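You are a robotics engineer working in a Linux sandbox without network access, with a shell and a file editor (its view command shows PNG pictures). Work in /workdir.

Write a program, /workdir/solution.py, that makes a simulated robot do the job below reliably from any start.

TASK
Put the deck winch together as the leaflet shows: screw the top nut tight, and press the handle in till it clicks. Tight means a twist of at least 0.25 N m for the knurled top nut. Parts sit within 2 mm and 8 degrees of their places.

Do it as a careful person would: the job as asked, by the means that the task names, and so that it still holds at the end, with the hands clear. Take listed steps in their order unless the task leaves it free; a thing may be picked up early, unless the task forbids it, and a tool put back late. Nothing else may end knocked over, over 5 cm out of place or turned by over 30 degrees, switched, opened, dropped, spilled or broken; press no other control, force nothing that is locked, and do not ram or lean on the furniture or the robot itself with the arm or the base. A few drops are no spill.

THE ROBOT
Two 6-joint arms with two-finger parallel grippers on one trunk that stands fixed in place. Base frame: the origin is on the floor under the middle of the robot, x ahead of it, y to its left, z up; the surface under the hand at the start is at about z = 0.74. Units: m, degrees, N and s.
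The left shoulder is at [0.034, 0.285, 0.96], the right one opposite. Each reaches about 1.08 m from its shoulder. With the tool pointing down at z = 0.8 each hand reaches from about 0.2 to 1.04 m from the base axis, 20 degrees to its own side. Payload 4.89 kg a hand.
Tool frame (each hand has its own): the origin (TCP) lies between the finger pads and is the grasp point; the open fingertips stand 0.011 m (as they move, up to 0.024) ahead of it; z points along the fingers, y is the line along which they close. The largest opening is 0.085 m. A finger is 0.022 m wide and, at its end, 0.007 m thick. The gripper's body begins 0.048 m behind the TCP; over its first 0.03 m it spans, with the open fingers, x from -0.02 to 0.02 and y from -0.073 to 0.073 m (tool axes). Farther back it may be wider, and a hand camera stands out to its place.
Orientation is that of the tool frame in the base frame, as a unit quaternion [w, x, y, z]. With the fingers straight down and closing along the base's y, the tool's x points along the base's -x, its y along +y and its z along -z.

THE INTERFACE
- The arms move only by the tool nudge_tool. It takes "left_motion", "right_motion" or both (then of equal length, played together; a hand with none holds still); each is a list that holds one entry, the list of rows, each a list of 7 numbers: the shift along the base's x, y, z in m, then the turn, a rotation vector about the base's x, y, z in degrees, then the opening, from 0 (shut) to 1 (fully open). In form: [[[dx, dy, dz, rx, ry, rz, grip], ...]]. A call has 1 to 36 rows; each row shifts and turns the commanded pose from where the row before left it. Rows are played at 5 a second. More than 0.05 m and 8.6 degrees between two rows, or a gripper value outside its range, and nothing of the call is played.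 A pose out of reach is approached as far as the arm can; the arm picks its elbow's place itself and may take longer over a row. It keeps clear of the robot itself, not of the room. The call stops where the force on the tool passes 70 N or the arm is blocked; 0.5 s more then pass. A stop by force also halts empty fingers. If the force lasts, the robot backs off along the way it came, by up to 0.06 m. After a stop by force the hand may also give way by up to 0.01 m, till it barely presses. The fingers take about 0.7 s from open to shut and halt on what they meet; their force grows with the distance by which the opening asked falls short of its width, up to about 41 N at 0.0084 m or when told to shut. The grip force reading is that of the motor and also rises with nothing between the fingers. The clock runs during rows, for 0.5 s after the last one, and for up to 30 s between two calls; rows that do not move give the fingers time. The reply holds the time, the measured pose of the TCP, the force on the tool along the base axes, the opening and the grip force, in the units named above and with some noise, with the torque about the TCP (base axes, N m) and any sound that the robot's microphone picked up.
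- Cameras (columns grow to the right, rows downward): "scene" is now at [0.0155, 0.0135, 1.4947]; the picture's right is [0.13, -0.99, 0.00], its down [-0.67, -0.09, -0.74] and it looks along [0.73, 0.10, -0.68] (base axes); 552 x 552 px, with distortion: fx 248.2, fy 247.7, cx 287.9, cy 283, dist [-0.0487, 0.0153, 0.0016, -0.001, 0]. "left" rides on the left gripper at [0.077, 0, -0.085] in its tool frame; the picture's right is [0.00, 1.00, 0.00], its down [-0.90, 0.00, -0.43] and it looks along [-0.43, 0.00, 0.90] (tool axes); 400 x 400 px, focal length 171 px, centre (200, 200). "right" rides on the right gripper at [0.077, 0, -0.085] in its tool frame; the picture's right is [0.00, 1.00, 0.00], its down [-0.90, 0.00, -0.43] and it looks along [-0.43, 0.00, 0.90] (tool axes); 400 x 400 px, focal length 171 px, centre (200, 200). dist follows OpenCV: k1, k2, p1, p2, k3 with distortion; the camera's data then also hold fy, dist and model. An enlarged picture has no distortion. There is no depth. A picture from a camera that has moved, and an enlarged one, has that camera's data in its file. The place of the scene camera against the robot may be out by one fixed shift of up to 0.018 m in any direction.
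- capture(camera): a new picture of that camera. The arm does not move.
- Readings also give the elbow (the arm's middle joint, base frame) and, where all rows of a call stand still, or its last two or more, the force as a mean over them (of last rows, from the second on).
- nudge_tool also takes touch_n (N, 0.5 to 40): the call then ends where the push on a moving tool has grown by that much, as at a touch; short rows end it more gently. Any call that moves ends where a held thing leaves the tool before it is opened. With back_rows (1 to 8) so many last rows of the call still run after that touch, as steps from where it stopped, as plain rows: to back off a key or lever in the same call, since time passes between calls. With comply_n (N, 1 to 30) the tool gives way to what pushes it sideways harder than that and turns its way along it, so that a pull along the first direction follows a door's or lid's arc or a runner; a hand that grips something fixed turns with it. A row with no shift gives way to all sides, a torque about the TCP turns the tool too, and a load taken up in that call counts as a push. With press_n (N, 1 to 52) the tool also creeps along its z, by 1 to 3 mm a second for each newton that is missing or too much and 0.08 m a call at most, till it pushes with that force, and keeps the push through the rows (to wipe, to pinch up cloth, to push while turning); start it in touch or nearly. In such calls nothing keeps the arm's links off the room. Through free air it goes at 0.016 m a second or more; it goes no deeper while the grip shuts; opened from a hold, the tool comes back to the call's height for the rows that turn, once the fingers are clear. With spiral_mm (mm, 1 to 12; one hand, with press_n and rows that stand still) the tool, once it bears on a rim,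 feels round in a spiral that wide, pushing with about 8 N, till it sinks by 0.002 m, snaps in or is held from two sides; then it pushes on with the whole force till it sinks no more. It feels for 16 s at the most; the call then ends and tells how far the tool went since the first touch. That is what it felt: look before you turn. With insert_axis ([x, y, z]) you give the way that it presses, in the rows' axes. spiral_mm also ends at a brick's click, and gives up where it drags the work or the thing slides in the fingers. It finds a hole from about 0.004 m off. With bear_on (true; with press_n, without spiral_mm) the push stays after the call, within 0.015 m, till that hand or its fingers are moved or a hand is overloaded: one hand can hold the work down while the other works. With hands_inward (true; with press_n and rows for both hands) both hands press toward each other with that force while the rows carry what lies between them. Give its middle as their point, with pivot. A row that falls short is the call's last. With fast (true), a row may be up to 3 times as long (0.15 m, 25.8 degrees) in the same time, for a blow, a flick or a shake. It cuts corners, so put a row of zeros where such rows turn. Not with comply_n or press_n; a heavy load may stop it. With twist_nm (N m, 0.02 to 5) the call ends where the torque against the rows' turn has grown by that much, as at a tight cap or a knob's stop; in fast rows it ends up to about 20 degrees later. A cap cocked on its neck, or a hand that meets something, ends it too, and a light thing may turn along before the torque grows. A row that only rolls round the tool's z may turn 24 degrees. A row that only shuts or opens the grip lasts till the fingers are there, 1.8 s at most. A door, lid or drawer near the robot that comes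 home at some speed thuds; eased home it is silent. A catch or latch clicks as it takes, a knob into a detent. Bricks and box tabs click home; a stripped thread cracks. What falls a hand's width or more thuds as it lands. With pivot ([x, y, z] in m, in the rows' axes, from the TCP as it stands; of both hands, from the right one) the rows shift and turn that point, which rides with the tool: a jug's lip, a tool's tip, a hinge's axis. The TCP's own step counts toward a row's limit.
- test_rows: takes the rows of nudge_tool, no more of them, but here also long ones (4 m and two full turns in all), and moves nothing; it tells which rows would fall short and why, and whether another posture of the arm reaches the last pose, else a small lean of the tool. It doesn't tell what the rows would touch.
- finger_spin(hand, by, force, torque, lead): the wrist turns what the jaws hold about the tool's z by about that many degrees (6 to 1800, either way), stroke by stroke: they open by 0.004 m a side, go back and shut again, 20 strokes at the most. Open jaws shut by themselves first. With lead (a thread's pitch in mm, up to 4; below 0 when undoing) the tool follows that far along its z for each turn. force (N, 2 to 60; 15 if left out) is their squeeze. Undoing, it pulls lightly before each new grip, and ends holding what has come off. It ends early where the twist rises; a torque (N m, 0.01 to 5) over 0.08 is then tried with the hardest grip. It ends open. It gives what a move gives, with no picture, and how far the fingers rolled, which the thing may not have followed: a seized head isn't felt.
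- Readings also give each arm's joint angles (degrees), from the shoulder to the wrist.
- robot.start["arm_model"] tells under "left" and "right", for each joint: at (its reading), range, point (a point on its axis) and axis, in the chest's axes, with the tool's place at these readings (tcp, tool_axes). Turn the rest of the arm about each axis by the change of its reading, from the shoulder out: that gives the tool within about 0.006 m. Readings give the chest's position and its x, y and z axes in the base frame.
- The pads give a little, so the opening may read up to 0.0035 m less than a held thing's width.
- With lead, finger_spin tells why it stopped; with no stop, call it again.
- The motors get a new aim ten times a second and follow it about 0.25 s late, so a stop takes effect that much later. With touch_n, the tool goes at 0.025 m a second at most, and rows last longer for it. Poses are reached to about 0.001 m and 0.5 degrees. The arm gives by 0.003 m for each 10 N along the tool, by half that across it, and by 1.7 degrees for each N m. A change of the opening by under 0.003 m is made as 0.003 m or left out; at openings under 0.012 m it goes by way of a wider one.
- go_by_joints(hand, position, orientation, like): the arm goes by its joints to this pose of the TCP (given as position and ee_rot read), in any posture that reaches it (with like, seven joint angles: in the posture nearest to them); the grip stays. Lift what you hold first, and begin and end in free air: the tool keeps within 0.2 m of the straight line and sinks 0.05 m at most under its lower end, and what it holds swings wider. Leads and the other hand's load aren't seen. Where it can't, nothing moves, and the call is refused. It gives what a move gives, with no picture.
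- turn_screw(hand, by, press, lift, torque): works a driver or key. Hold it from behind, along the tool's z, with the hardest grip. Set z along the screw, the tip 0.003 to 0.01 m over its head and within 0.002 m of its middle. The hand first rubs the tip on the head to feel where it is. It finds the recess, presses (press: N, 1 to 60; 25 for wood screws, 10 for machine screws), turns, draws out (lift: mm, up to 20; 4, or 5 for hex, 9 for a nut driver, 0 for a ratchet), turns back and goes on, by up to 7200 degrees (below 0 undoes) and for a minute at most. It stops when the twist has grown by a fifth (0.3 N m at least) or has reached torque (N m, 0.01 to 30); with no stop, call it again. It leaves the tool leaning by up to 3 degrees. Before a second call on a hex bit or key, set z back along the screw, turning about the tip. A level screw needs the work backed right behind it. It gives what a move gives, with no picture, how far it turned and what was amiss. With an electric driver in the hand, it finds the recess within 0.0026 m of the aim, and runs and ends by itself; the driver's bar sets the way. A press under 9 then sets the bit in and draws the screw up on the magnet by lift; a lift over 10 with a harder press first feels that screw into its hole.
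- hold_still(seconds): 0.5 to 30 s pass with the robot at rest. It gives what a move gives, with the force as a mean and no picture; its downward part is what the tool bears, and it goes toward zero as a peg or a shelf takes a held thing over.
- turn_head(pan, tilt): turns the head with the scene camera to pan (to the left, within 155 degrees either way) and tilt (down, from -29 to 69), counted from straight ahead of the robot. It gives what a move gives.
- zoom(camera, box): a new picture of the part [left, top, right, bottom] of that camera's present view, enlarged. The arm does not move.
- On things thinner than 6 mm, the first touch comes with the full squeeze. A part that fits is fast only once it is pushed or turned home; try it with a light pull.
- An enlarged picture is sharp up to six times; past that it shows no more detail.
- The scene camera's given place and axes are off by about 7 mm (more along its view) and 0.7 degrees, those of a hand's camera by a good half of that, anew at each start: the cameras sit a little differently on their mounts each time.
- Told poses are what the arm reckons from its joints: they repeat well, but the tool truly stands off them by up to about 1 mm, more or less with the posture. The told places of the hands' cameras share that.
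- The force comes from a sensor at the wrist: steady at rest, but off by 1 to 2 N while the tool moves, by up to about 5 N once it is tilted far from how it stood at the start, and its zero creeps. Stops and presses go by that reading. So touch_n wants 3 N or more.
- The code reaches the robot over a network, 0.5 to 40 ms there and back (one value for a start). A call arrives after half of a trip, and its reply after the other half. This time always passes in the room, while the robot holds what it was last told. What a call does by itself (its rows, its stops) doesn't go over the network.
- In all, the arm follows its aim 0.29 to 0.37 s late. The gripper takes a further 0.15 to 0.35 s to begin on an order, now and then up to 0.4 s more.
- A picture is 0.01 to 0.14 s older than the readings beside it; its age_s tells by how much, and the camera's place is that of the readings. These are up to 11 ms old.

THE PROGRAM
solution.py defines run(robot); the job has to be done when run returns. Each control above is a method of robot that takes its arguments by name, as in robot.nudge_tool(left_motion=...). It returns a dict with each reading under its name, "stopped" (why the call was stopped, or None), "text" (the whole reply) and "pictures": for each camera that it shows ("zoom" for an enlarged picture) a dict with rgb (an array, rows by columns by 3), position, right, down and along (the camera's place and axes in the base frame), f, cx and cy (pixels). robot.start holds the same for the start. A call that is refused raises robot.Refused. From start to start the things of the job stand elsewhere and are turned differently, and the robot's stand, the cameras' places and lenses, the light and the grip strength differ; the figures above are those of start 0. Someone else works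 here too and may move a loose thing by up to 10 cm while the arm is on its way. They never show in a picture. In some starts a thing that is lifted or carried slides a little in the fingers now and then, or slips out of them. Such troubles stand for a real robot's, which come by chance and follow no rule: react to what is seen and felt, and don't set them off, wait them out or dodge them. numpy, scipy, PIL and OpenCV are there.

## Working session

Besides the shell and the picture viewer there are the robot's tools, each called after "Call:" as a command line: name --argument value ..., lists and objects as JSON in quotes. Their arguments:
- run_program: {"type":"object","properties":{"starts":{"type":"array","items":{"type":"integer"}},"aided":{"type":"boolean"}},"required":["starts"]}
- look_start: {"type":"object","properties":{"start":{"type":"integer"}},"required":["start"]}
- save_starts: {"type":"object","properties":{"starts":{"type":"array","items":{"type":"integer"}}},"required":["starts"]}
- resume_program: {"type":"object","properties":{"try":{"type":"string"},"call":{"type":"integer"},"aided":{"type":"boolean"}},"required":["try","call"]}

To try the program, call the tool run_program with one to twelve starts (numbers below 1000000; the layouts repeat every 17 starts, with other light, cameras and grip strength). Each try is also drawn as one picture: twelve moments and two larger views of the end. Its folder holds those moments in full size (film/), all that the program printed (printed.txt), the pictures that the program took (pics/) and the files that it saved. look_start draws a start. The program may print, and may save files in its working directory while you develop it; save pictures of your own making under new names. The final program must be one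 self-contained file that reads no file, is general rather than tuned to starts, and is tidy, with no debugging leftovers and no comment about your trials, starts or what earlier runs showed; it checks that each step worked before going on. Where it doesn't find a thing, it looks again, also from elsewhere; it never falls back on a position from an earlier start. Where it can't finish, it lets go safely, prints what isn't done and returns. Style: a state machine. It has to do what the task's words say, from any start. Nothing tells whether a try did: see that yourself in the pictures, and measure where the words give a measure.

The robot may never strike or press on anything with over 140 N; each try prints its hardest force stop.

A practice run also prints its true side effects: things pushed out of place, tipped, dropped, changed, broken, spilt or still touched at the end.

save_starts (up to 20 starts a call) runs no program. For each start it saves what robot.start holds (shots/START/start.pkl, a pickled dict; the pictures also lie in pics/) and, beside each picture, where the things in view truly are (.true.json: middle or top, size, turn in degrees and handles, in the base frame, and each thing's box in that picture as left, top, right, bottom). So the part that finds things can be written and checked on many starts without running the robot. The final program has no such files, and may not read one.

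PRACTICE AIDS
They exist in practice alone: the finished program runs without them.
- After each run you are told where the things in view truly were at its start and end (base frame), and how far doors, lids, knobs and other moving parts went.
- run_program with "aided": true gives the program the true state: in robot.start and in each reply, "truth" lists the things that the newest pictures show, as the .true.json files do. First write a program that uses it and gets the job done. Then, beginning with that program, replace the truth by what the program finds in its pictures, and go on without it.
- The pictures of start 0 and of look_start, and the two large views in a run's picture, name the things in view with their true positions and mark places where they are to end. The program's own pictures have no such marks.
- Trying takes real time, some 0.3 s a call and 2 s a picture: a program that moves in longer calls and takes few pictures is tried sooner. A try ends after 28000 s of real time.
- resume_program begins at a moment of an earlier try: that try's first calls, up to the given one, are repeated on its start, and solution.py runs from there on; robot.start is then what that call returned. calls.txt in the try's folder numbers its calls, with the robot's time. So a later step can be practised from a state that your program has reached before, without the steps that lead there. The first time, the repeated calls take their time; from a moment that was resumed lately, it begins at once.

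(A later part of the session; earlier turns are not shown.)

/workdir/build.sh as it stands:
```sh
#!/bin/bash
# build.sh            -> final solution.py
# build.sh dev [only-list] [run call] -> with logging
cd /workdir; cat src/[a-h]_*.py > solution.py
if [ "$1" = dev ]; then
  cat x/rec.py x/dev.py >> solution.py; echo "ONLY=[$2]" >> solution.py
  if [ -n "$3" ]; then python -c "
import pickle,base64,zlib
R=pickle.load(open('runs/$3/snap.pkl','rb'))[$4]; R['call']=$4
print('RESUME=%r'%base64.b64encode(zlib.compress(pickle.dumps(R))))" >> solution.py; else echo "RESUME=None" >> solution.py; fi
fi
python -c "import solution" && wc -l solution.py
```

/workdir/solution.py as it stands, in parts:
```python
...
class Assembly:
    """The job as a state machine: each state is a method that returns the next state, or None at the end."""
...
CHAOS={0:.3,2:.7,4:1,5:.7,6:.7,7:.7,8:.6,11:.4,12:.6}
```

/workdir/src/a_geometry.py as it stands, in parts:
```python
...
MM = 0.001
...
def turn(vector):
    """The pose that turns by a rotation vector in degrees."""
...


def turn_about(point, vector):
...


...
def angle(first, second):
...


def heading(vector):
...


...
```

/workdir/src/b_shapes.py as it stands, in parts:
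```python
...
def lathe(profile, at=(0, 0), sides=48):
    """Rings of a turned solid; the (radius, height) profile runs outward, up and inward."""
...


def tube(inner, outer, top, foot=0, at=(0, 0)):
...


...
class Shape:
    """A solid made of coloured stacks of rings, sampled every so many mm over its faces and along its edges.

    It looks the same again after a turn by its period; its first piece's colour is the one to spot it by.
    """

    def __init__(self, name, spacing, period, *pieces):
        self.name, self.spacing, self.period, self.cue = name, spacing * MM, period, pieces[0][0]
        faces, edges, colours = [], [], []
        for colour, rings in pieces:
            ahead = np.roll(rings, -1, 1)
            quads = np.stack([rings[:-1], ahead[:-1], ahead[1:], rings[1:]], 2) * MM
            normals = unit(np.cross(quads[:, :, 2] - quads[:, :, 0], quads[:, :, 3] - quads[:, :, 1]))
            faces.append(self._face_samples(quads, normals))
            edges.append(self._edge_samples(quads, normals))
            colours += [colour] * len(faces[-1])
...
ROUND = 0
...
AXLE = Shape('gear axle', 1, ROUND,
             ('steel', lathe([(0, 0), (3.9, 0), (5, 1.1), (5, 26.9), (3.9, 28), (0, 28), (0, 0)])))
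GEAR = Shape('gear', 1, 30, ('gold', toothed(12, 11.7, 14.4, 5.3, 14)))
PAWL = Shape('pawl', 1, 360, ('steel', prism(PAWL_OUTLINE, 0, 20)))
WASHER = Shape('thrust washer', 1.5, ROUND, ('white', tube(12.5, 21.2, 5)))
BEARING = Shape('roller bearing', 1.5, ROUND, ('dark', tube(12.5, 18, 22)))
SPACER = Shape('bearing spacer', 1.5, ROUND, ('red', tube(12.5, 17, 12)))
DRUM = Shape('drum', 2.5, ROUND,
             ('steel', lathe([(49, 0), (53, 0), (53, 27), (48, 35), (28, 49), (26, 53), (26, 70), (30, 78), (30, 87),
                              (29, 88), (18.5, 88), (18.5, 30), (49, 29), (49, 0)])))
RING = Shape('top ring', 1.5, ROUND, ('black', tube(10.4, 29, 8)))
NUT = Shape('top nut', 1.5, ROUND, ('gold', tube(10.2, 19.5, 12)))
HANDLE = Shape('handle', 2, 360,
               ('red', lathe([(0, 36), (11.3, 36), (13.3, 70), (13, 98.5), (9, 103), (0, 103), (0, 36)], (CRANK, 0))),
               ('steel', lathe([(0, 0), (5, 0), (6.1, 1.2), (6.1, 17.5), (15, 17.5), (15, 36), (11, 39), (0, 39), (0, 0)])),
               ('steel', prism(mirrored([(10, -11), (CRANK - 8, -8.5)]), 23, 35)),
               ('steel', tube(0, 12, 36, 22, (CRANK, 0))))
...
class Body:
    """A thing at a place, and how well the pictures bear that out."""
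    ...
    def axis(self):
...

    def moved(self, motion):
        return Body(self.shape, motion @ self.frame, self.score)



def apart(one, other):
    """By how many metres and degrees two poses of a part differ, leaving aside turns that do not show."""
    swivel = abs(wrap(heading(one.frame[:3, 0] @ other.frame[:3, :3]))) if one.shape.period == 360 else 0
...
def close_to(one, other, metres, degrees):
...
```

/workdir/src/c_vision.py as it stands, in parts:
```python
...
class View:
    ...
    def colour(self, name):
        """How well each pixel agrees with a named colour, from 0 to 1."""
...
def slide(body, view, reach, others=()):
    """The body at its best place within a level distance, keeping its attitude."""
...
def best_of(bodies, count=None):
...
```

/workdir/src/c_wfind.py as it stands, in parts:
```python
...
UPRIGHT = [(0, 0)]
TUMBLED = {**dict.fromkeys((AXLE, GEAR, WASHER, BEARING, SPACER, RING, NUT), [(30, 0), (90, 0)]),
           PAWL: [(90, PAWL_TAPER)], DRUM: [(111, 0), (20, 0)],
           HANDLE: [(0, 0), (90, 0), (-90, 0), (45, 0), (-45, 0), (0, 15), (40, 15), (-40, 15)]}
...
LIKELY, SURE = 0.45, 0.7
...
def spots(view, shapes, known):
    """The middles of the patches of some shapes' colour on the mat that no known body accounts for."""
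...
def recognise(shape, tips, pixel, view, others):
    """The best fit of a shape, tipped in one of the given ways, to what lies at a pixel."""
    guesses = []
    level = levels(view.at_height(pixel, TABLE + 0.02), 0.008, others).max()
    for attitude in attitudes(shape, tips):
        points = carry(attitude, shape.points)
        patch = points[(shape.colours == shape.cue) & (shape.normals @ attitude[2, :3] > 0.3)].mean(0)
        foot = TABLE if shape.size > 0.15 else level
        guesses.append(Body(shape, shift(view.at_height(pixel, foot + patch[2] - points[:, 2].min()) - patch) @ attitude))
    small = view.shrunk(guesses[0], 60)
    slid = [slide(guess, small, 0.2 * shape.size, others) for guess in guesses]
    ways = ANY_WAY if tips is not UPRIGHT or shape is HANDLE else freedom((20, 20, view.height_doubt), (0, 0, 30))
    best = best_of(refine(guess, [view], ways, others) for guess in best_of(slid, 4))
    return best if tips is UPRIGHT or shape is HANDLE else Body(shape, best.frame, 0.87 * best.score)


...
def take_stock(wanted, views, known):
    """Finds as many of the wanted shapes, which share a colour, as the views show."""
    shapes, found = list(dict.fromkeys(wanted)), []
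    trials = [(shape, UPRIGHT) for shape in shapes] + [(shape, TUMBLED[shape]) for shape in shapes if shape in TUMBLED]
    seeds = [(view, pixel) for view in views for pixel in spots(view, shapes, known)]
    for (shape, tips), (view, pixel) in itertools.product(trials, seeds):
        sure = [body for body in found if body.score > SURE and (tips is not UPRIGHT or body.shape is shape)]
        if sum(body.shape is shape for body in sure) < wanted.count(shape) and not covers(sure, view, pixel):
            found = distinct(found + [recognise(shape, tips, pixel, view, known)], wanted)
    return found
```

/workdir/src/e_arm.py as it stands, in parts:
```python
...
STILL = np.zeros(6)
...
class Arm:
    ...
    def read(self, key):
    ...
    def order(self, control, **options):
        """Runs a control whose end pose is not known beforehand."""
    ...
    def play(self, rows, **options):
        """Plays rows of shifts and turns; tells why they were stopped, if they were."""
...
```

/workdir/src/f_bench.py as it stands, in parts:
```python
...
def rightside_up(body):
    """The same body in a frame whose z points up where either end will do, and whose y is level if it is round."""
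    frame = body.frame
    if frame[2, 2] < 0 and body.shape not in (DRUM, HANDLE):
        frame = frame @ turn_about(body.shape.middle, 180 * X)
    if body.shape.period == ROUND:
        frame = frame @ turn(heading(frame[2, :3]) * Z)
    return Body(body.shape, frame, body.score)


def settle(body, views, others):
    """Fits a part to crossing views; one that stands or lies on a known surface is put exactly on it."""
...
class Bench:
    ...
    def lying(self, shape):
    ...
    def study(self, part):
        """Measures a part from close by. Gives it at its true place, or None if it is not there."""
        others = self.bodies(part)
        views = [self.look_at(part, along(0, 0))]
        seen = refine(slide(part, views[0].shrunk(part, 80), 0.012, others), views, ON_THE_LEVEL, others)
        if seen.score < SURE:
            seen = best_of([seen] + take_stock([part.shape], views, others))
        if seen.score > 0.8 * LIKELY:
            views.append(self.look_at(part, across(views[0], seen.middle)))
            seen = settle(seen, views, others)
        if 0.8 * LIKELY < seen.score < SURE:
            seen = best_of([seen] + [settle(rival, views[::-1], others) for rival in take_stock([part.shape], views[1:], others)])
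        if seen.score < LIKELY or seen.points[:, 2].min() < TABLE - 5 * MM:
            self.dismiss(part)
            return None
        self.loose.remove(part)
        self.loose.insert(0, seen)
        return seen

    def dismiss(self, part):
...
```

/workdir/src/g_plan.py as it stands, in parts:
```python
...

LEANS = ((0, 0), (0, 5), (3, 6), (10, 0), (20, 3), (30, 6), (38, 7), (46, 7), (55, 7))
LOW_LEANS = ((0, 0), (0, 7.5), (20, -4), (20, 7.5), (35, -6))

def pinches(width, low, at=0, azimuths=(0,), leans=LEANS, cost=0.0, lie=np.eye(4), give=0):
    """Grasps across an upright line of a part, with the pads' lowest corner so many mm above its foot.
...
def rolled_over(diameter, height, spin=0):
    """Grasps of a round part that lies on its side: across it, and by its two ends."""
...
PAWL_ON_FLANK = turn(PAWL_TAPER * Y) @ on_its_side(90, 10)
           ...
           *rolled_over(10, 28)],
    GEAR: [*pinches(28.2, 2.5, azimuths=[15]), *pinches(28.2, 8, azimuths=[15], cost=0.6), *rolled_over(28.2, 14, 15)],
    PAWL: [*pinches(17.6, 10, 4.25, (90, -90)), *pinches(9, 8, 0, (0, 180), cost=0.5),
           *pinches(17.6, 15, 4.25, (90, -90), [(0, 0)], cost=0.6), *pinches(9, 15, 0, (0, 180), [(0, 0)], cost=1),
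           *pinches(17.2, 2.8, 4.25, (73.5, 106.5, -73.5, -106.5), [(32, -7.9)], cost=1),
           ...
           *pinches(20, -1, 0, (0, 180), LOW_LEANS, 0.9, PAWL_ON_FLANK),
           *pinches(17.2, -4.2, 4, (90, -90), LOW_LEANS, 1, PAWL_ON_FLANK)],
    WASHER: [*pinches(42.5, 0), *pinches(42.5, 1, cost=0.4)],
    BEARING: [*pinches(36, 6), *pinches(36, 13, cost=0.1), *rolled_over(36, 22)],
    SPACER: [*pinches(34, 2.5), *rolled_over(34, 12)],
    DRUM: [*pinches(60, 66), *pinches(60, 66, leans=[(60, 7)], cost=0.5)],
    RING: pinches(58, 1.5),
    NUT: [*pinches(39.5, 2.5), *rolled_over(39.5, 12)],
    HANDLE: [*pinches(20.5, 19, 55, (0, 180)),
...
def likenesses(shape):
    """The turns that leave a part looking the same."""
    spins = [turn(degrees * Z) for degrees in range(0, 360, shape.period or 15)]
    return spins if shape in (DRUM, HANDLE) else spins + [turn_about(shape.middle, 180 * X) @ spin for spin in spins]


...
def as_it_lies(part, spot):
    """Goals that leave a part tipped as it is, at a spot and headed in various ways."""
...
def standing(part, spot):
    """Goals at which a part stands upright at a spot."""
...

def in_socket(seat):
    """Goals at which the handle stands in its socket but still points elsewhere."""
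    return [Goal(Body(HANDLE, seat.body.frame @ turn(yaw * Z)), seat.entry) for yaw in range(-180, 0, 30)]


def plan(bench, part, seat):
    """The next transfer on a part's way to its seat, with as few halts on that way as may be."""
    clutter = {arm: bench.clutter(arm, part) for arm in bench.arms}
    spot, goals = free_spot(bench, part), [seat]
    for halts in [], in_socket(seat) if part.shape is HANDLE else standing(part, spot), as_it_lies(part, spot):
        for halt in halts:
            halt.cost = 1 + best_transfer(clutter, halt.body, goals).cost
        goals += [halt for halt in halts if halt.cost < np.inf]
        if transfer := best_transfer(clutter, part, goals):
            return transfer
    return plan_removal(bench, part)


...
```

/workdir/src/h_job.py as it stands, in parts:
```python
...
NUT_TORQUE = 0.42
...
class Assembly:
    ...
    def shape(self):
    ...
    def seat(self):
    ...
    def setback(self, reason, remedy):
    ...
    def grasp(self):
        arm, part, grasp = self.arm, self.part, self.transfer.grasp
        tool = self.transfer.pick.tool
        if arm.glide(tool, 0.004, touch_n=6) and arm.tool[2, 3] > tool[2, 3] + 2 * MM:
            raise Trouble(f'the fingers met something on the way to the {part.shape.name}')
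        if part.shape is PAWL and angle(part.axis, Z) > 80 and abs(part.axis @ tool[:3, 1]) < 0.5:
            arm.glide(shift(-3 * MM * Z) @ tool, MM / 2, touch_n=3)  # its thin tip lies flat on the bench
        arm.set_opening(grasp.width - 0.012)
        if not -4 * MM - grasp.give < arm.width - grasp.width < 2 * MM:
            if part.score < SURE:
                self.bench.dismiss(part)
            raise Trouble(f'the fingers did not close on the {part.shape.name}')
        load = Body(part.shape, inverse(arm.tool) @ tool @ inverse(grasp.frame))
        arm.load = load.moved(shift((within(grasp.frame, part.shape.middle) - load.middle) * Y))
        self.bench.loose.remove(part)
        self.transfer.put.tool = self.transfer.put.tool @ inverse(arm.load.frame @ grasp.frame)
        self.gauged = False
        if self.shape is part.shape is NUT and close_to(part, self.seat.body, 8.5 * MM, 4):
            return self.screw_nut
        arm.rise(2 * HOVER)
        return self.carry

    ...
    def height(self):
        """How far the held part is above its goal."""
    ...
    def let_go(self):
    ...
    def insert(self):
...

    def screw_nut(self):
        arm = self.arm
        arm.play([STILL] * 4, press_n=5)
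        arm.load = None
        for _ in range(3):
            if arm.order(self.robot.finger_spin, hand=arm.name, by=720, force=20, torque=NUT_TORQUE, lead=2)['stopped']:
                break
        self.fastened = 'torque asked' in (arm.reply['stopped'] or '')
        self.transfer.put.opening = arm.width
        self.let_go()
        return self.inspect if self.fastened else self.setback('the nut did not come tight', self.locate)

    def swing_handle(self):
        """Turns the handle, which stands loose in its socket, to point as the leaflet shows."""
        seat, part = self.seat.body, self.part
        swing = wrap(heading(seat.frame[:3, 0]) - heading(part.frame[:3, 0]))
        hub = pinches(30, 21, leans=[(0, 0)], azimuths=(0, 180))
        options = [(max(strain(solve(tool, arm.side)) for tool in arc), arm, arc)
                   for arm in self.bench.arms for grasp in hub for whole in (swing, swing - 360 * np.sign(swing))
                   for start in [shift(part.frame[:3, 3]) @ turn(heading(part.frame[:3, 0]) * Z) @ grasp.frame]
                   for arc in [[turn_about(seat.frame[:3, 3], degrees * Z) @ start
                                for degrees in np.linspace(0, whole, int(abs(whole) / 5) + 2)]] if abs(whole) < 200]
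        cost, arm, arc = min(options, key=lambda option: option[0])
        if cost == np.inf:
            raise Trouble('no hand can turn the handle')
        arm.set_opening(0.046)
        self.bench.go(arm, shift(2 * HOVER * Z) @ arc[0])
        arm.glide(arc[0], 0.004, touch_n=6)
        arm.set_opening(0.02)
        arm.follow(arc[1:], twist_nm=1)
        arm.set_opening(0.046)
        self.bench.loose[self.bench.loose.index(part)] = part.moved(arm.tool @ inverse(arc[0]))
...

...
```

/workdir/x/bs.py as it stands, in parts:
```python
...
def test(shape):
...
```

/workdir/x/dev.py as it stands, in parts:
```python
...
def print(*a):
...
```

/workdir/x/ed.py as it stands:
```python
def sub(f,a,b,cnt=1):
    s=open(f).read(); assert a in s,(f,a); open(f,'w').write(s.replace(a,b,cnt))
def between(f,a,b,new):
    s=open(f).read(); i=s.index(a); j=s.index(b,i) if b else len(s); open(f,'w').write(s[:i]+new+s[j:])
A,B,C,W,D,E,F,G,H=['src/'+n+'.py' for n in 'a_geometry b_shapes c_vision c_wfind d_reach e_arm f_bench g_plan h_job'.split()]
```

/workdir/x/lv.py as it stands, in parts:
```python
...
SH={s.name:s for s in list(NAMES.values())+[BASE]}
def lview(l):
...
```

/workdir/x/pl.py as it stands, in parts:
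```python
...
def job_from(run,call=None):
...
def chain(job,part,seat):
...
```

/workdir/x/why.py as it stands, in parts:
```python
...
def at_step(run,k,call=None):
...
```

```bash
cd /workdir && sed -n '/CHAOS roller/,/locate drum/p' runs/017_start26/log.txt | grep "known\|study\|plan\|clear way\|\] search" | cut -c1-120 | sed -n '1,14p;38,60p'; python x/lv.py 017_start26 '#(39[7-9]|4[0-2][0-9]|43[0-5])' 6 210
```

```text
[396 t1138 r1166 c141] search roller bearing
   study None err [-10.   31.5   1.7] tt 90
   study None err [101.9 -17.   -0.1] tt 90
   study None err [107.4 -19.6  22.8] tt 90
   known roller bearing 0.75 [883.  174.9 754.9] yaw 90 tilt 86 err [-121.   235.9    3.9] tt 0
   study roller bearing 0.79 [1004.8  -60.4  751. ] yaw -11 tilt 0 err [0.8 0.6 0. ] tt 0
   plan right pick lean 38 put lean 38 w 36.0 cost 0.87 0.04 0.02 goal 0.0 
   study bearing spacer 1.05 [ 733.5 -153.3  746. ] yaw 1 tilt 0 err [ 0.5 -0.3  0. ] tt 0
   plan left pick lean 0 put lean 0 w 34.0 cost 0.00 0.08 0.33 goal 0.0 
   study None err [ 93.  224.9 -51.1] tt 0
[513 t1504 r1612 c200] search roller bearing
   study None err [ 92.  297.2 -24.8] tt 0
   known roller bearing 0.75 [882.1 223.7 766. ] yaw -90 tilt 95 err [ 92.1 273.7 -40. ] tt 0
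   study None err [ 92.1 273.7 -40. ] tt 0
   known roller bearing 0.89 [661.9 -17.5 751. ] yaw 8 tilt 0 err [-128.1   32.5  -55. ] tt 0
   study roller bearing 0.92 [661.9 -17.6 751. ] yaw 86 tilt 0 err [-128.1   32.4  -55. ] tt 0
   plan left pick lean 0 put lean 0 w 36.0 cost 0.00 0.01 0.01 goal 0.0 
[814 t2398 r2609 c399] search roller bearing
   known roller bearing 0.94 [524.   -8.9 751. ] yaw 10 tilt 0 err [-3.   3.1 -2. ] tt 173
   study roller bearing 0.83 [523.8  -8.7 751. ] yaw -81 tilt 0 err [-3.2  3.3 -2. ] tt 173
   plan left pick lean 0 put lean 0 w 36.0 cost 0.00 0.01 0.05 goal 0.0 
```

View /workdir/v/a.png

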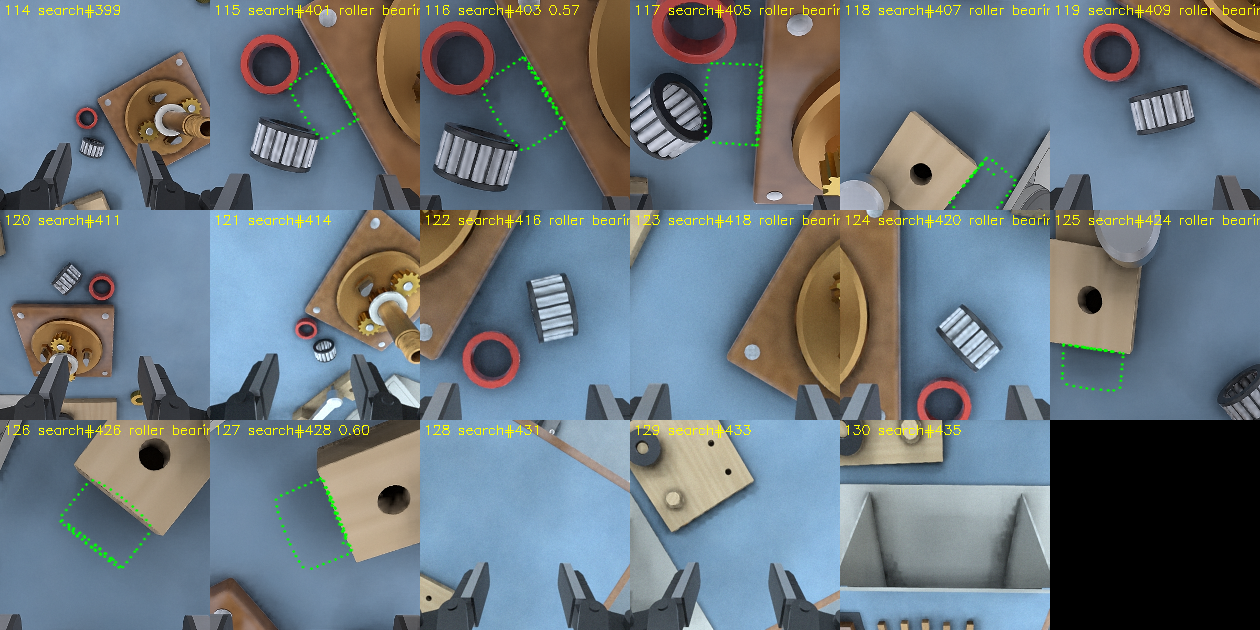

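```bash
cd /workdir; cat > /tmp/t.py <<'E'
exec(open('x/bs.py').read())
L=pickle.load(open('runs/017_start26/log.pkl','rb'))
def mk(c,t=3): return Shape('roller bearing',1.5,ROUND,(c,lathe([(12.5,t),(12.5,0),(18,0),(18,t)])),(c,lathe([(18,22-t),(18,22),(12.5,22),(12.5,22-t)])),('steel',lathe([(18,t),(18,22-t)])),('steel',lathe([(12.5,22-t),(12.5,t)])))
for c in 'dark','black':
    s=mk(c); TUMBLED[s]=TUMBLED[BEARING]; print(c); test(s)
    for i in 114,115,117,118,119,120,121,122,124,125:
        v,_=lview(L[i]); K=[Body(SH[n],f,x) for n,f,x in L[i]['known'] if n!='roller bearing']
        P=list(spots(v,[s],K)); R=best_of([recognise(s,TUMBLED[s],p,v,K) for p in P],3) if P else []
        print('  ',i,len(P),['%.2f %s %.0f'%(r.score,(r.middle/MM).round(),angle(r.axis,Z)) for r in R])
E
python /tmp/t.py
```

```text
dark
   seat-obl 16 mean [0.72 0.81 0.69 0.73] min [0.61 0.7  0.64 0.6 ]
   seat-top 4 mean [0.81 0.75 0.95 0.77] min [0.78 0.74 0.92 0.74]
   table-obl 30 mean [0.78 0.92 0.96 0.87] min [0.71 0.73 0.95 0.74]
   table-top 29 mean [0.77 1.   1.   0.92] min [0.68 1.   0.99 0.82]
   114 6 ['0.47 [ 773. -163.  765.] 93', '0.46 [ 773. -163.  768.] 92', '0.26 [ 767. -145.  753.] 34']
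   115 6 ['0.57 [ 774. -170.  760.] 92', '0.37 [ 769. -175.  754.] 95', '0.26 [ 734. -147.  768.] 20']
   117 6 ['0.46 [ 756. -166.  776.] 87', '0.30 [ 762. -137.  765.] 94', '0.30 [ 761. -137.  765.] 86']
   118 6 ['0.29 [ 913. -221.  758.] 79', '0.25 [ 841. -218.  782.] 85', '0.23 [ 877. -184.  759.] 86']
   119 6 ['0.47 [ 771. -175.  757.] 85', '0.24 [ 767. -168.  762.] 95', '0.20 [ 769. -148.  760.] 28']
   120 6 ['0.77 [ 777. -168.  759.] 91', '0.46 [ 770. -172.  753.] 24', '0.32 [ 774. -161.  760.] 31']
   121 6 ['0.40 [ 765. -155.  755.] 27', '0.26 [743.  34. 772.] 98', '0.21 [735.  34. 772.] 97']
   122 6 ['0.45 [ 783. -163.  761.] 89', '0.41 [ 771. -174.  761.] 91', '0.17 [ 795. -147.  761.] 19']
   124 6 ['0.83 [ 778. -169.  758.] 94', '0.18 [ 763. -143.  752.] 28', '0.17 [ 770. -145.  754.] 93']
   125 6 ['0.62 [ 778. -168.  758.] 90', '0.28 [ 885. -186.  760.] 97', '0.27 [ 885. -186.  760.] 97']
black
   seat-obl 16 mean [0.72 0.66 0.69 0.64] min [0.61 0.41 0.64 0.45]
   seat-top 4 mean [0.81 0.72 0.95 0.75] min [0.78 0.69 0.92 0.71]
   table-obl 30 mean [0.78 0.63 0.96 0.65] min [0.71 0.27 0.95 0.4 ]
   table-top 29 mean [0.77 0.98 1.   0.9 ] min [0.68 0.95 0.99 0.8 ]
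   114 6 ['0.63 [ 778. -168.  757.] 88', '0.60 [ 778. -168.  757.] 92', '0.27 [ 731. -144.  771.] 20']
   115 4 ['0.81 [ 777. -168.  758.] 89', '0.79 [ 777. -168.  758.] 89', '0.18 [ 737. -147.  765.] 29']
   117 6 ['0.68 [ 779. -168.  757.] 90', '0.35 [ 774. -157.  750.] 34', '0.31 [ 762. -168.  767.] 81']
   118 2 ['0.15 [ 880. -205.  786.] 86', '0.14 [ 873. -204.  785.] 86']
   119 6 ['0.81 [ 777. -167.  759.] 92', '0.79 [ 777. -167.  759.] 92', '0.78 [ 777. -167.  759.] 92']
   120 6 ['0.76 [ 778. -167.  756.] 90', '0.76 [ 777. -167.  758.] 90', '0.74 [ 777. -168.  760.] 91']
   121 6 ['0.71 [ 782. -173.  750.] 92', '0.54 [ 771. -158.  768.] 84', '0.15 [721.  -2. 767.] 78']
   122 6 ['0.76 [ 777. -168.  758.] 91', '0.76 [ 777. -168.  759.] 91', '0.21 [ 739. -119.  773.] 100']
   124 5 ['0.84 [ 777. -168.  757.] 93', '0.83 [ 776. -168.  758.] 87', '0.13 [ 753. -120.  775.] 90']
   125 6 ['0.54 [ 777. -167.  754.] 89', '0.40 [ 782. -167.  762.] 92', '0.21 [ 854. -242.  778.] 93']
```

```bash
cd /workdir && python - <<'E_'
exec(open('x/ed.py').read())
sub(B,'''    It looks the same again after a turn by its period; its first piece's colour is the one to spot it by.
    """

    def __init__(self, name, spacing, period, *pieces):
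        self.name, self.spacing, self.period, self.cue = name, spacing * MM, period, pieces[0][0]''','''    It looks the same again after a turn by its period. It is spotted by its first piece, which shows in the cue's colour.
    """

    def __init__(self, name, spacing, period, *pieces, cue=None):
        self.name, self.spacing, self.period, self.cue = name, spacing * MM, period, cue or pieces[0][0]''')
sub(B,'''BEARING = Shape('roller bearing', 1.5, ROUND, ('dark', tube(12.5, 18, 22)))''','''BEARING = Shape('roller bearing', 1.5, ROUND,
                ('dark', lathe([(12.5, 3), (12.5, 0), (18, 0), (18, 3)])),
                ('dark', lathe([(18, 19), (18, 22), (12.5, 22), (12.5, 19)])),
                ('steel', lathe([(18, 3), (18, 19)])), ('steel', lathe([(12.5, 19), (12.5, 3)])), cue='black')''')
sub(W,"(shape.colours == shape.cue)","(shape.colours == shape.colours[0])")
sub(W,"slide(guess, small, 0.2 * shape.size, others)","slide(guess, small, (0.2 if tips is UPRIGHT else 0.25) * shape.size, others)")
sub(W,'''GREYS =''','''PROPPED = {**dict.fromkeys((AXLE, GEAR, WASHER, BEARING, SPACER, RING, NUT), [(15, 0), (50, 0), (70, 0)]),
           PAWL: list(itertools.product(range(0, 180, 30), (-45, -15, 15, 45)))}
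GREYS =''')
sub(W,'''    trials = [(shape, UPRIGHT) for shape in shapes] + [(shape, TUMBLED[shape]) for shape in shapes if shape in TUMBLED]
''','''    trials = [(shape, UPRIGHT) for shape in shapes]
    trials += [(shape, tips[shape]) for tips in (TUMBLED, PROPPED) for shape in shapes if shape in tips]
''')
sub(H,"if part.score < SURE:\n                self.bench.dismiss","if part.score < (LIKELY + SURE) / 2:\n                self.bench.dismiss")
sub(G,"*pinches(17.2, -4.2, 4, (90, -90), LOW_LEANS, 1, PAWL_ON_FLANK)],","*pinches(17.2, -4.2, 4, (90, -90), [(0, 0)], 1.2, PAWL_ON_FLANK)],")
E_
cat > /tmp/t.py <<'E'
__name__='x'
exec(open('/workdir/x/lv.py').read())
for run,s,I in ('017_start26',BEARING,(115,117,118,119,122,124,125,126)),('017_start31',PAWL,(75,76,77,80)):
    L=pickle.load(open(f'runs/{run}/log.pkl','rb'))
    for i in I:
        v,_=lview(L[i]); K=[Body(SH[n],f,x) for n,f,x in L[i]['known'] if n!=s.name]; t=time.time()
        R=take_stock([s],[v],K)
        print('  ',i,['%.2f %s %.0f'%(r.score,(r.middle/MM).round(),angle(r.axis,Z)) for r in R],'%.1fs'%(time.time()-t))
        if i==76: r=settle(R[0],[v,lview(L[77])[0]],K); print(r.score,r.middle/MM,angle(r.axis,Z)); pickle.dump(r.frame,open('/tmp/pw.pkl','wb'))
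exec(open('/workdir/x/pl.py').read())
job=job_from('017_start31',323); p=Body(PAWL,pickle.load(open('/tmp/pw.pkl','rb'))); job.bench.loose.insert(0,p); print(chain(job,p,job.seat))
E
python /tmp/t.py
```

```text
   115 ['0.82 [ 777. -168.  758.] 89'] 0.4s
   117 ['0.71 [ 779. -168.  757.] 90'] 0.4s
   118 [] 1.2s
   119 ['0.79 [ 778. -168.  759.] 95'] 0.4s
   122 ['0.77 [ 777. -168.  759.] 91'] 0.4s
   124 ['0.85 [ 777. -168.  757.] 93'] 0.4s
   125 ['0.64 [ 777. -167.  755.] 90'] 3.1s
   126 [] 2.1s
   75 ['0.71 [683.  11. 746.] 47'] 3.1s
   76 ['0.72 [683.  11. 747.] 47'] 3.3s
0.8212315602985518 [683.275  11.147 749.581] 46.364050743651
   77 ['0.74 [685.  12. 748.] 47'] 11.2s
   80 ['0.72 [683.  12. 747.] 47'] 3.4s
left pick 13 put 46 w 17.6 cost 1.00 0.68 0.13 goal 1.8 4s | right pick 10 put 10 w 17.6 cost 0.17 0.34 0.34 goal 0.0 0s SEAT
```

```bash
cd /workdir && python - <<'E_'
exec(open('x/ed.py').read())
sub(B,'''        return Body(self.shape, motion @ self.frame, self.score)


''','''        return Body(self.shape, motion @ self.frame, self.score)

    def turned_over(self):
        return Body(self.shape, self.frame @ turn_about(self.shape.middle, 180 * X), self.score)

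''')
sub(F,'''    frame = body.frame
    if frame[2, 2] < 0 and body.shape not in (DRUM, HANDLE):
        frame = frame @ turn_about(body.shape.middle, 180 * X)
    if body.shape.period == ROUND:
        frame = frame @ turn(heading(frame[2, :3]) * Z)
    return Body(body.shape, frame, body.score)''','''    if body.axis[2] < 0 and body.shape not in (DRUM, HANDLE):
        body = body.turned_over()
    spin = heading(body.frame[2, :3]) if body.shape.period == ROUND else 0
    return Body(body.shape, body.frame @ turn(spin * Z), body.score)''')
sub(F,'''        self.loose.remove(part)
        self.loose.insert(0, seen)
        return seen
''','''        if part.shape is NUT and seen.axis @ part.axis < 0:
            seen = seen.turned_over()  # its faces look alike, so what was known of them stands
        self.loose.remove(part)
        self.loose.insert(0, seen)
        return seen
''')
sub(G,'''LEANS = ((0, 0), (0, 5), (3, 6), (10, 0), (20, 3), (30, 6), (38, 7), (46, 7), (55, 7))
''','''SLIGHT_LEANS = ((0, 0), (0, 5), (3, 6), (10, 0), (20, 3), (30, 6))
STEEP_LEANS = ((38, 7), (46, 7), (55, 7))
LEANS = SLIGHT_LEANS + STEEP_LEANS
''')
between(G,"    GEAR: [*pinches(28.2","    PAWL: [",'''    GEAR: [*pinches(28.2, 2.5, 0, [15], SLIGHT_LEANS), *pinches(28.2, 7, 0, [15], SLIGHT_LEANS, 0.6),
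           *pinches(28.2, -3, 0, [15], STEEP_LEANS), *pinches(28.2, 0.8, 0, [15], [(38, 6), (46, 6)], 0.3),
           *rolled_over(28.2, 14, 15)],
''')
sub(G,'''           *pinches(17.6, 15, 4.25''','''           *pinches(17.6, 3, 4.25, (90, -90), [(38, 5), (46, 5), (55, 5)]),
           *pinches(17.6, 15, 4.25''')
sub(G,"SPACER: [*pinches(34, 2.5), *rolled_over(34, 12)],","SPACER: [*pinches(34, 2.5, leans=SLIGHT_LEANS), *pinches(34, 1, leans=STEEP_LEANS), *rolled_over(34, 12)],")
sub(G,"NUT: [*pinches(39.5, 2.5), *rolled_over(39.5, 12)],",'''NUT: [*pinches(39.5, 2.5, leans=SLIGHT_LEANS), *pinches(39.5, 0.8, leans=STEEP_LEANS), *rolled_over(39.5, 12),
          *pinches(39.5, 1, cost=0.1, lie=turn_about(NUT.middle, 180 * X))],''')
sub(G,'''    """The turns that leave a part looking the same."""''','''    """The turns that make no difference to a part."""''')
sub(G,"return spins if shape in (DRUM, HANDLE) else","return spins if shape in (DRUM, NUT, HANDLE) else")
sub(G,'''def in_socket(seat):''','''def on_edge(spot):
    """Goals at which the nut stands on its rim, half way through being turned over."""
    return as_it_lies(Body(NUT, turn(90 * X)), spot)


def in_socket(seat):''')
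sub(G,'''    for halts in [], in_socket(seat) if part.shape is HANDLE else standing(part, spot), as_it_lies(part, spot):
''','''    upright = in_socket(seat) if part.shape is HANDLE else standing(part, spot)
    for halts in [], upright, on_edge(spot) if part.shape is NUT else [], as_it_lies(part, spot):
''')
sub(H,"close_to(part, self.seat.body, 8.5 * MM, 4)","close_to(part, self.seat.body, 5 * MM, 4)")
between(H,"    def screw_nut(self):","    def swing_handle",'''    def screw_nut(self):
        """Spins the nut down till it is tight. One that is down and spins on freely is on the wrong way up."""
        arm = self.arm
        arm.play([STILL] * 4, press_n=5)
        arm.load = None
        for _ in range(3):
            if arm.order(self.robot.finger_spin, hand=arm.name, by=720, force=20, torque=NUT_TORQUE, lead=2)['stopped']:
                break
        self.fastened = 'torque asked' in (arm.reply['stopped'] or '')
        spins_freely = not arm.reply['stopped'] and self.height() < 3 * MM
        self.transfer.put.opening = arm.width
        self.let_go()
        if spins_freely:
            self.bench.loose[0] = self.part.turned_over()
        return self.inspect if self.fastened else self.setback('the nut did not come tight', self.locate)

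''')
E_
cat > /tmp/t.py <<'E'
exec(open('x/mc.py').read())
for run in '015_start5','015_start12','015_start16','014_start0':
    job=at_step(run,12); b=job.bench; b.loose.remove(b.lying(NUT)[0]); p=job.seat.body.turned_over(); b.loose.insert(0,p); print(run,chain(job,p,job.seat),flush=True)
E
(OMP_NUM_THREADS=1 python /tmp/t.py > /tmp/mc1.txt 2>&1 &) ; OMP_NUM_THREADS=1 timeout 560 python x/mc.py 0 12 2L 8L 12L 2 > /tmp/mc2.txt 2>&1; sleep 20; cat /tmp/mc1.txt /tmp/mc2.txt
```

```text
015_start5 left pick 38 put 52 w 39.5 cost 0.97 0.61 0.54 goal 3.4 14s | left pick 60 put 30 w 39.5 cost 0.70 0.36 0.04 goal 1.3 1s | left pick 0 put 0 w 39.5 cost 0.00 0.01 0.24 goal 0.0 0s SEAT
015_start12 right pick 30 put 60 w 39.5 cost 0.80 0.63 0.09 goal 3.7 20s | left pick 52 put 38 w 39.5 cost 0.87 0.54 0.05 goal 1.3 1s | left pick 0 put 0 w 39.5 cost 0.00 0.01 0.25 goal 0.0 0s SEAT
015_start16 right pick 30 put 60 w 39.5 cost 0.80 0.62 0.20 goal 3.4 20s | left pick 60 put 30 w 39.5 cost 0.70 0.42 0.02 goal 1.3 1s | left pick 0 put 0 w 39.5 cost 0.00 0.01 0.25 goal 0.0 0s SEAT
014_start0 left pick 30 put 60 w 39.5 cost 0.80 0.63 0.33 goal 3.3 18s | right pick 60 put 30 w 39.5 cost 0.70 0.33 0.02 goal 1.3 1s | left pick 0 put 0 w 39.5 cost 0.00 0.01 0.25 goal 0.0 0s SEAT
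2L gear bad 0 of 12 hops {1: 12}
8L bearing spacer bad 0 of 12 hops {2: 1, 1: 11}
12L top nut bad 0 of 12 hops {2: 7, 3: 5}
2 gear bad 0 of 12 hops {1: 12}
```

```bash
cd /workdir && cat >> x/chaos.py <<'E'
_locate=Assembly.locate
def _flip(self):
    b=self.bench
    if self.shape is NUT and 'flip' not in DONE and b.lying(NUT) and int(b.arms[0].mount[0,3]*1e7)%100<FLIP*100:
        DONE.add('flip'); p=b.lying(NUT)[0]; b.loose[b.loose.index(p)]=p.turned_over(); print('   CHAOS flip')
    return _locate(self)
Assembly.locate=_flip
E
./build.sh dev && cat x/chaos.py >> solution.py && echo "CHAOS={1:.3,2:.5,3:.5,4:.8,5:.6,6:.5,7:.6,8:.6,9:.5,10:.5};FLIP=.5" >> solution.py
```

```text
1975 solution.py
```

Call:
run_program --starts '[20,22,24,27,28,30]' --aided true

```text
start 20: the program ran to its end; ended at 1676 s after 670 calls; force stops 0; side effects: none; picture: runs/018_start20/film.png
truly, at the start (base frame, m): gear axle middle [0.624, -0.043, 0.754], turned 134.0 degrees; winch gear middle [0.599, 0.459, 0.747], turned -155.0 degrees; roller bearing middle [0.562, -0.01, 0.751], turned -163.0 degrees; winch gear middle [0.759, 0.462, 0.747], turned 59.0 degrees; winch pawl middle [0.633, -0.082, 0.75], turned -55.0 degrees; roller bearing middle [0.816, -0.051, 0.751], turned -161.0 degrees; thrust washer middle [0.778, 0.328, 0.763], turned -95.0 degrees; bearing spacer middle [0.968, 0.018, 0.746], turned 105.0 degrees; winch drum middle [0.615, -0.214, 0.784], turned -101.0 degrees; top ring middle [0.768, 0.237, 0.765], turned -95.0 degrees; knurled top nut middle [0.568, 0.16, 0.746], turned 179.0 degrees; winch handle middle [0.76, -0.249, 0.789], turned -94.0 degrees; winch parts board middle [0.726, 0.28, 0.753], turned -95.0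 degrees; handle rest middle [0.774, -0.275, 0.754], turned -74.0 degrees
truly, at the end (base frame, m): gear axle middle [0.74, 0.018, 0.778], turned -170.0 degrees; winch gear middle [0.74, 0.081, 0.781], turned 111.0 degrees; roller bearing middle [0.562, -0.01, 0.751], turned -163.0 degrees; winch gear middle [0.74, 0.017, 0.781], turned 21.0 degrees; winch pawl middle [0.773, 0.045, 0.774], turned -90.0 degrees; roller bearing middle [0.816, -0.051, 0.751], turned -161.0 degrees; thrust washer middle [0.74, 0.05, 0.849], turned -139.0 degrees; bearing spacer middle [0.968, 0.018, 0.746], turned 105.0 degrees; winch drum middle [0.615, -0.214, 0.784], turned -101.0 degrees; top ring middle [0.768, 0.237, 0.765], turned -95.0 degrees; knurled top nut middle [0.568, 0.16, 0.746], turned 179.0 degrees; winch handle middle [0.76, -0.249, 0.789], turned -94.0 degrees; anchor down button middle [0.48, -0.696, 0.778], slid to -0.0 (shut 0.0, open 0.003)
truly, parts that move: anchor down button slides from 0 (shut) to 3 (open) mm: -0 at the start, -0 to -0 on the way, -0 at the end
left 8

start 22: the program ran to its end; ended at 2053 s after 725 calls; force stops 0; side effects: none; picture: runs/018_start22/film.png
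truly, at the start (base frame, m): gear axle middle [0.656, 0.058, 0.754], turned -93.0 degrees; winch gear middle [0.836, 0.522, 0.747], turned -167.0 degrees; winch pawl middle [0.726, 0.027, 0.75], turned -169.0 degrees; roller bearing middle [0.846, -0.132, 0.751], turned 140.0 degrees; winch gear middle [0.81, 0.444, 0.747], turned 158.0 degrees; winch pawl middle [0.782, -0.298, 0.75], turned 140.0 degrees; roller bearing middle [0.789, -0.056, 0.751], turned 8.0 degrees; thrust washer middle [0.885, 0.328, 0.763], turned -84.0 degrees; bearing spacer middle [0.992, 0.053, 0.746], turned 174.0 degrees; winch drum middle [0.687, -0.214, 0.784], turned 95.0 degrees; top ring middle [0.892, 0.236, 0.765], turned -84.0 degrees; knurled top nut middle [0.687, 0.232, 0.746], turned 69.0 degrees; winch handle middle [0.878, -0.369, 0.756], turned 97.0 degrees
truly, at the end (base frame, m): winch gear middle [0.84, 0.082, 0.781], turned 47.0 degrees; roller bearing middle [0.84, 0.05, 0.84], turned 162.0 degrees; winch gear middle [0.84, 0.018, 0.781], turned 99.0 degrees; winch pawl middle [0.807, 0.054, 0.774], turned 90.0 degrees; roller bearing middle [0.84, 0.05, 0.806], turned 59.0 degrees; thrust washer middle [0.84, 0.05, 0.792], turned -129.0 degrees; bearing spacer middle [0.84, 0.05, 0.823], turned 179.0 degrees; winch drum middle [0.679, 0.149, 0.784], turned 63.0 degrees; top ring middle [0.883, 0.243, 0.767], turned -87.0 degrees; knurled top nut middle [0.689, 0.248, 0.746], turned 57.0 degrees; winch handle middle [0.878, -0.369, 0.756], turned 97.0 degrees; anchor down button middle [0.58, -0.696, 0.778], slid to -0.0 (shut 0.0, open 0.003)
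truly, parts that move: anchor down button slides from 0 (shut) to 3 (open) mm: -0 at the start, -0 to -0 on the way, -0 at the end
left 4

start 24: the program ran to its end; ended at 1542 s after 542 calls; force stops 0; side effects: none; picture: runs/018_start24/film.png
truly, at the start (base frame, m): winch gear middle [0.715, 0.279, 0.747], turned -116.0 degrees; winch pawl middle [0.575, -0.137, 0.75], turned -11.0 degrees; roller bearing middle [0.884, -0.051, 0.751], turned 178.0 degrees; gear axle middle [0.574, -0.091, 0.754], turned -74.0 degrees; winch gear middle [0.958, -0.116, 0.747], turned 14.0 degrees; winch pawl middle [0.612, -0.128, 0.75], turned 111.0 degrees; roller bearing middle [0.698, -0.29, 0.751], turned 131.0 degrees; thrust washer middle [0.799, 0.145, 0.763], turned -90.0 degrees; bearing spacer middle [0.617, -0.219, 0.746], turned 176.0 degrees; winch drum middle [0.629, -0.391, 0.784], turned -91.0 degrees; top ring middle [0.796, 0.053, 0.765], turned -90.0 degrees; knurled top nut middle [0.564, 0.047, 0.746], turned 16.0 degrees; winch handle middle [0.806, -0.404, 0.789], turned -80.0 degrees; handle rest middle [0.808, -0.433, 0.754], turned -85.0 degrees; leaflet middle [0.969, -0.453, 0.873], turned -91.0 degrees; winch parts board middle [0.751, 0.093, 0.753], turned -90.0 degrees
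truly, at the end (base frame, m): winch gear middle [0.74, -0.132, 0.781], turned 21.0 degrees; winch pawl middle [0.707, -0.096, 0.774], turned 90.0 degrees; gear axle middle [0.74, -0.132, 0.778], turned 142.0 degrees; winch pawl middle [0.773, -0.104, 0.774], turned -90.0 degrees; roller bearing middle [0.74, -0.1, 0.806], turned 140.0 degrees; thrust washer middle [0.74, -0.1, 0.792], turned -120.0 degrees; bearing spacer middle [0.74, -0.1, 0.823], turned -175.0 degrees; winch drum middle [0.739, -0.1, 0.809], turned 153.0 degrees; top ring middle [0.74, -0.1, 0.857], turned -108.0 degrees; knurled top nut middle [0.74, -0.1, 0.867], turned 56.0 degrees; winch handle middle [0.74, -0.177, 0.908], turned -90.0 degrees
truly, parts that move: anchor down button slides from 0 (shut) to 3 (open) mm: -0 at the start, -0 to -0 on the way, -0 at the end
left 0

start 27: the program ran to its end; ended at 1240 s after 388 calls; force stops 0; side effects: none; picture: runs/018_start27/film.png
truly, at the start (base frame, m): gear axle middle [0.679, 0.006, 0.754], turned -124.0 degrees; winch gear middle [0.556, 0.154, 0.747], turned -17.0 degrees; winch pawl middle [0.972, 0.072, 0.75], turned 110.0 degrees; roller bearing middle [0.787, -0.173, 0.751], turned -152.0 degrees; gear axle middle [0.936, -0.061, 0.754], turned 122.0 degrees; winch gear middle [0.693, 0.409, 0.747], turned 114.0 degrees; roller bearing middle [0.933, -0.137, 0.751], turned 13.0 degrees; thrust washer middle [0.851, 0.241, 0.763], turned -98.0 degrees; bearing spacer middle [0.691, -0.109, 0.746], turned 104.0 degrees; winch drum middle [0.571, -0.309, 0.784], turned 92.0 degrees; top ring middle [0.835, 0.151, 0.765], turned -98.0 degrees; knurled top nut middle [0.721, -0.101, 0.76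], turned -128.0 degrees; winch handle middle [0.62, -0.127, 0.755], turned 73.0 degrees; winch parts board middle [0.796, 0.197, 0.753], turned -98.0 degrees
truly, at the end (base frame, m): gear axle middle [0.79, -0.082, 0.778], turned -81.0 degrees; winch gear middle [0.79, -0.081, 0.781], turned 21.0 degrees; winch pawl middle [0.631, 0.097, 0.749], turned -149.0 degrees; roller bearing middle [0.787, -0.173, 0.751], turned -152.0 degrees; gear axle middle [0.79, -0.018, 0.778], turned 33.0 degrees; winch gear middle [0.79, -0.018, 0.781], turned 21.0 degrees; winch pawl middle [0.817, -0.054, 0.775], turned -102.0 degrees; roller bearing middle [0.933, -0.137, 0.751], turned 13.0 degrees; thrust washer middle [0.851, 0.241, 0.763], turned -98.0 degrees; bearing spacer middle [0.691, -0.109, 0.746], turned 104.0 degrees; winch drum middle [0.571, -0.309, 0.784], turned 92.0 degrees; top ring middle [0.835, 0.151, 0.765], turned -98.0 degrees; knurled top nut middle [0.721, -0.101, 0.76], turned -128.0 degrees; winch handle middle [0.62, -0.127, 0.755], turned 73.0 degrees
truly, parts that move: anchor down button slides from 0 (shut) to 3 (open) mm: -0 at the start, -0 to -0 on the way, -0 at the end
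left 10

start 28: the program ran to its end; ended at 1701 s after 571 calls; force stops 0; side effects: none; picture: runs/018_start28/film.png
truly, at the start (base frame, m): gear axle middle [0.747, 0.296, 0.754], turned -11.0 degrees; winch gear middle [0.638, 0.029, 0.747], turned -119.0 degrees; winch pawl middle [0.778, 0.031, 0.75], turned -10.0 degrees; roller bearing middle [0.992, -0.056, 0.751], turned -144.0 degrees; gear axle middle [0.878, 0.022, 0.754], turned 157.0 degrees; winch gear middle [0.798, 0.337, 0.747], turned 178.0 degrees; roller bearing middle [0.875, -0.172, 0.751], turned -9.0 degrees; thrust washer middle [0.842, 0.221, 0.763], turned -91.0 degrees; bearing spacer middle [0.958, 0.026, 0.746], turned -180.0 degrees; winch drum middle [0.761, -0.459, 0.784], turned 175.0 degrees; top ring middle [0.838, 0.129, 0.765], turned -91.0 degrees; knurled top nut middle [0.55, 0.167, 0.746], turned 176.0 degrees; winch handle middle [0.726, -0.155, 0.755], turned 141.0 degrees; winch parts board middle [0.793, 0.17, 0.753], turned -91.0 degrees; leaflet middle [0.991, 0.31, 0.873], turned 90.0 degrees
truly, at the end (base frame, m): winch gear middle [0.79, -0.017, 0.781], turned -69.0 degrees; winch pawl middle [0.823, -0.054, 0.774], turned -90.0 degrees; roller bearing middle [0.79, -0.05, 0.806], turned -151.0 degrees; gear axle middle [0.79, -0.018, 0.778], turned 143.0 degrees; winch gear middle [0.79, -0.082, 0.781], turned -100.0 degrees; roller bearing middle [0.79, -0.05, 0.84], turned 66.0 degrees; thrust washer middle [0.79, -0.05, 0.792], turned -132.0 degrees; winch drum middle [0.79, -0.05, 0.809], turned -155.0 degrees; top ring middle [0.79, -0.05, 0.857], turned -108.0 degrees; knurled top nut middle [0.79, -0.05, 0.867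], turned -156.0 degrees; winch handle middle [0.788, -0.127, 0.908], turned -91.0 degrees
truly, parts that move: anchor down button slides from 0 (shut) to 3 (open) mm: -0 at the start, -0 to -0 on the way, -0 at the end
left 0

start 30: the program ran to its end; ended at 1784 s after 622 calls; force stops 0; side effects: none; picture: runs/018_start30/film.png
truly, at the start (base frame, m): gear axle middle [0.447, 0.09, 0.754], turned -62.0 degrees; winch gear middle [0.454, 0.034, 0.747], turned -76.0 degrees; winch pawl middle [0.84, -0.051, 0.75], turned 92.0 degrees; roller bearing middle [0.663, -0.4, 0.751], turned 4.0 degrees; gear axle middle [0.725, 0.29, 0.754], turned 125.0 degrees; winch gear middle [0.755, 0.363, 0.747], turned 86.0 degrees; winch pawl middle [0.813, -0.135, 0.75], turned -87.0 degrees; roller bearing middle [0.764, -0.198, 0.751], turned 89.0 degrees; thrust washer middle [0.758, 0.217, 0.763], turned -90.0 degrees; bearing spacer middle [0.898, -0.017, 0.746], turned -110.0 degrees; winch drum middle [0.56, -0.207, 0.784], turned -88.0 degrees; top ring middle [0.755, 0.125, 0.765], turned -90.0 degrees; knurled top nut middle [0.617, 0.342, 0.746], turned -96.0 degrees; winch handle middle [0.61, -0.028, 0.755], turned 97.0 degrees; winch parts board middle [0.71, 0.165, 0.753], turned -90.0 degrees; leaflet middle [0.891, 0.31, 0.873], turned 90.0 degrees
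truly, at the end (base frame, m): gear axle middle [0.69, -0.082, 0.778], turned 138.0 degrees; winch gear middle [0.69, -0.082, 0.781], turned 142.0 degrees; winch pawl middle [0.657, -0.046, 0.774], turned 89.0 degrees; gear axle middle [0.69, -0.018, 0.778], turned 44.0 degrees; winch gear middle [0.69, -0.019, 0.781], turned -8.0 degrees; winch pawl middle [0.723, -0.054, 0.774], turned -90.0 degrees; roller bearing middle [0.69, -0.05, 0.84], turned 179.0 degrees; thrust washer middle [0.69, -0.05, 0.792], turned -125.0 degrees; winch drum middle [0.69, -0.05, 0.809], turned 66.0 degrees; top ring middle [0.69, -0.05, 0.857], turned -100.0 degrees; knurled top nut middle [0.69, -0.05, 0.867], turned -94.0 degrees; winch handle middle [0.69, -0.127, 0.908], turned -90.0 degrees
truly, parts that move: anchor down button slides from 0 (shut) to 3 (open) mm: -0 at the start, -0 to -0 on the way, -0 at the end
left 0
```

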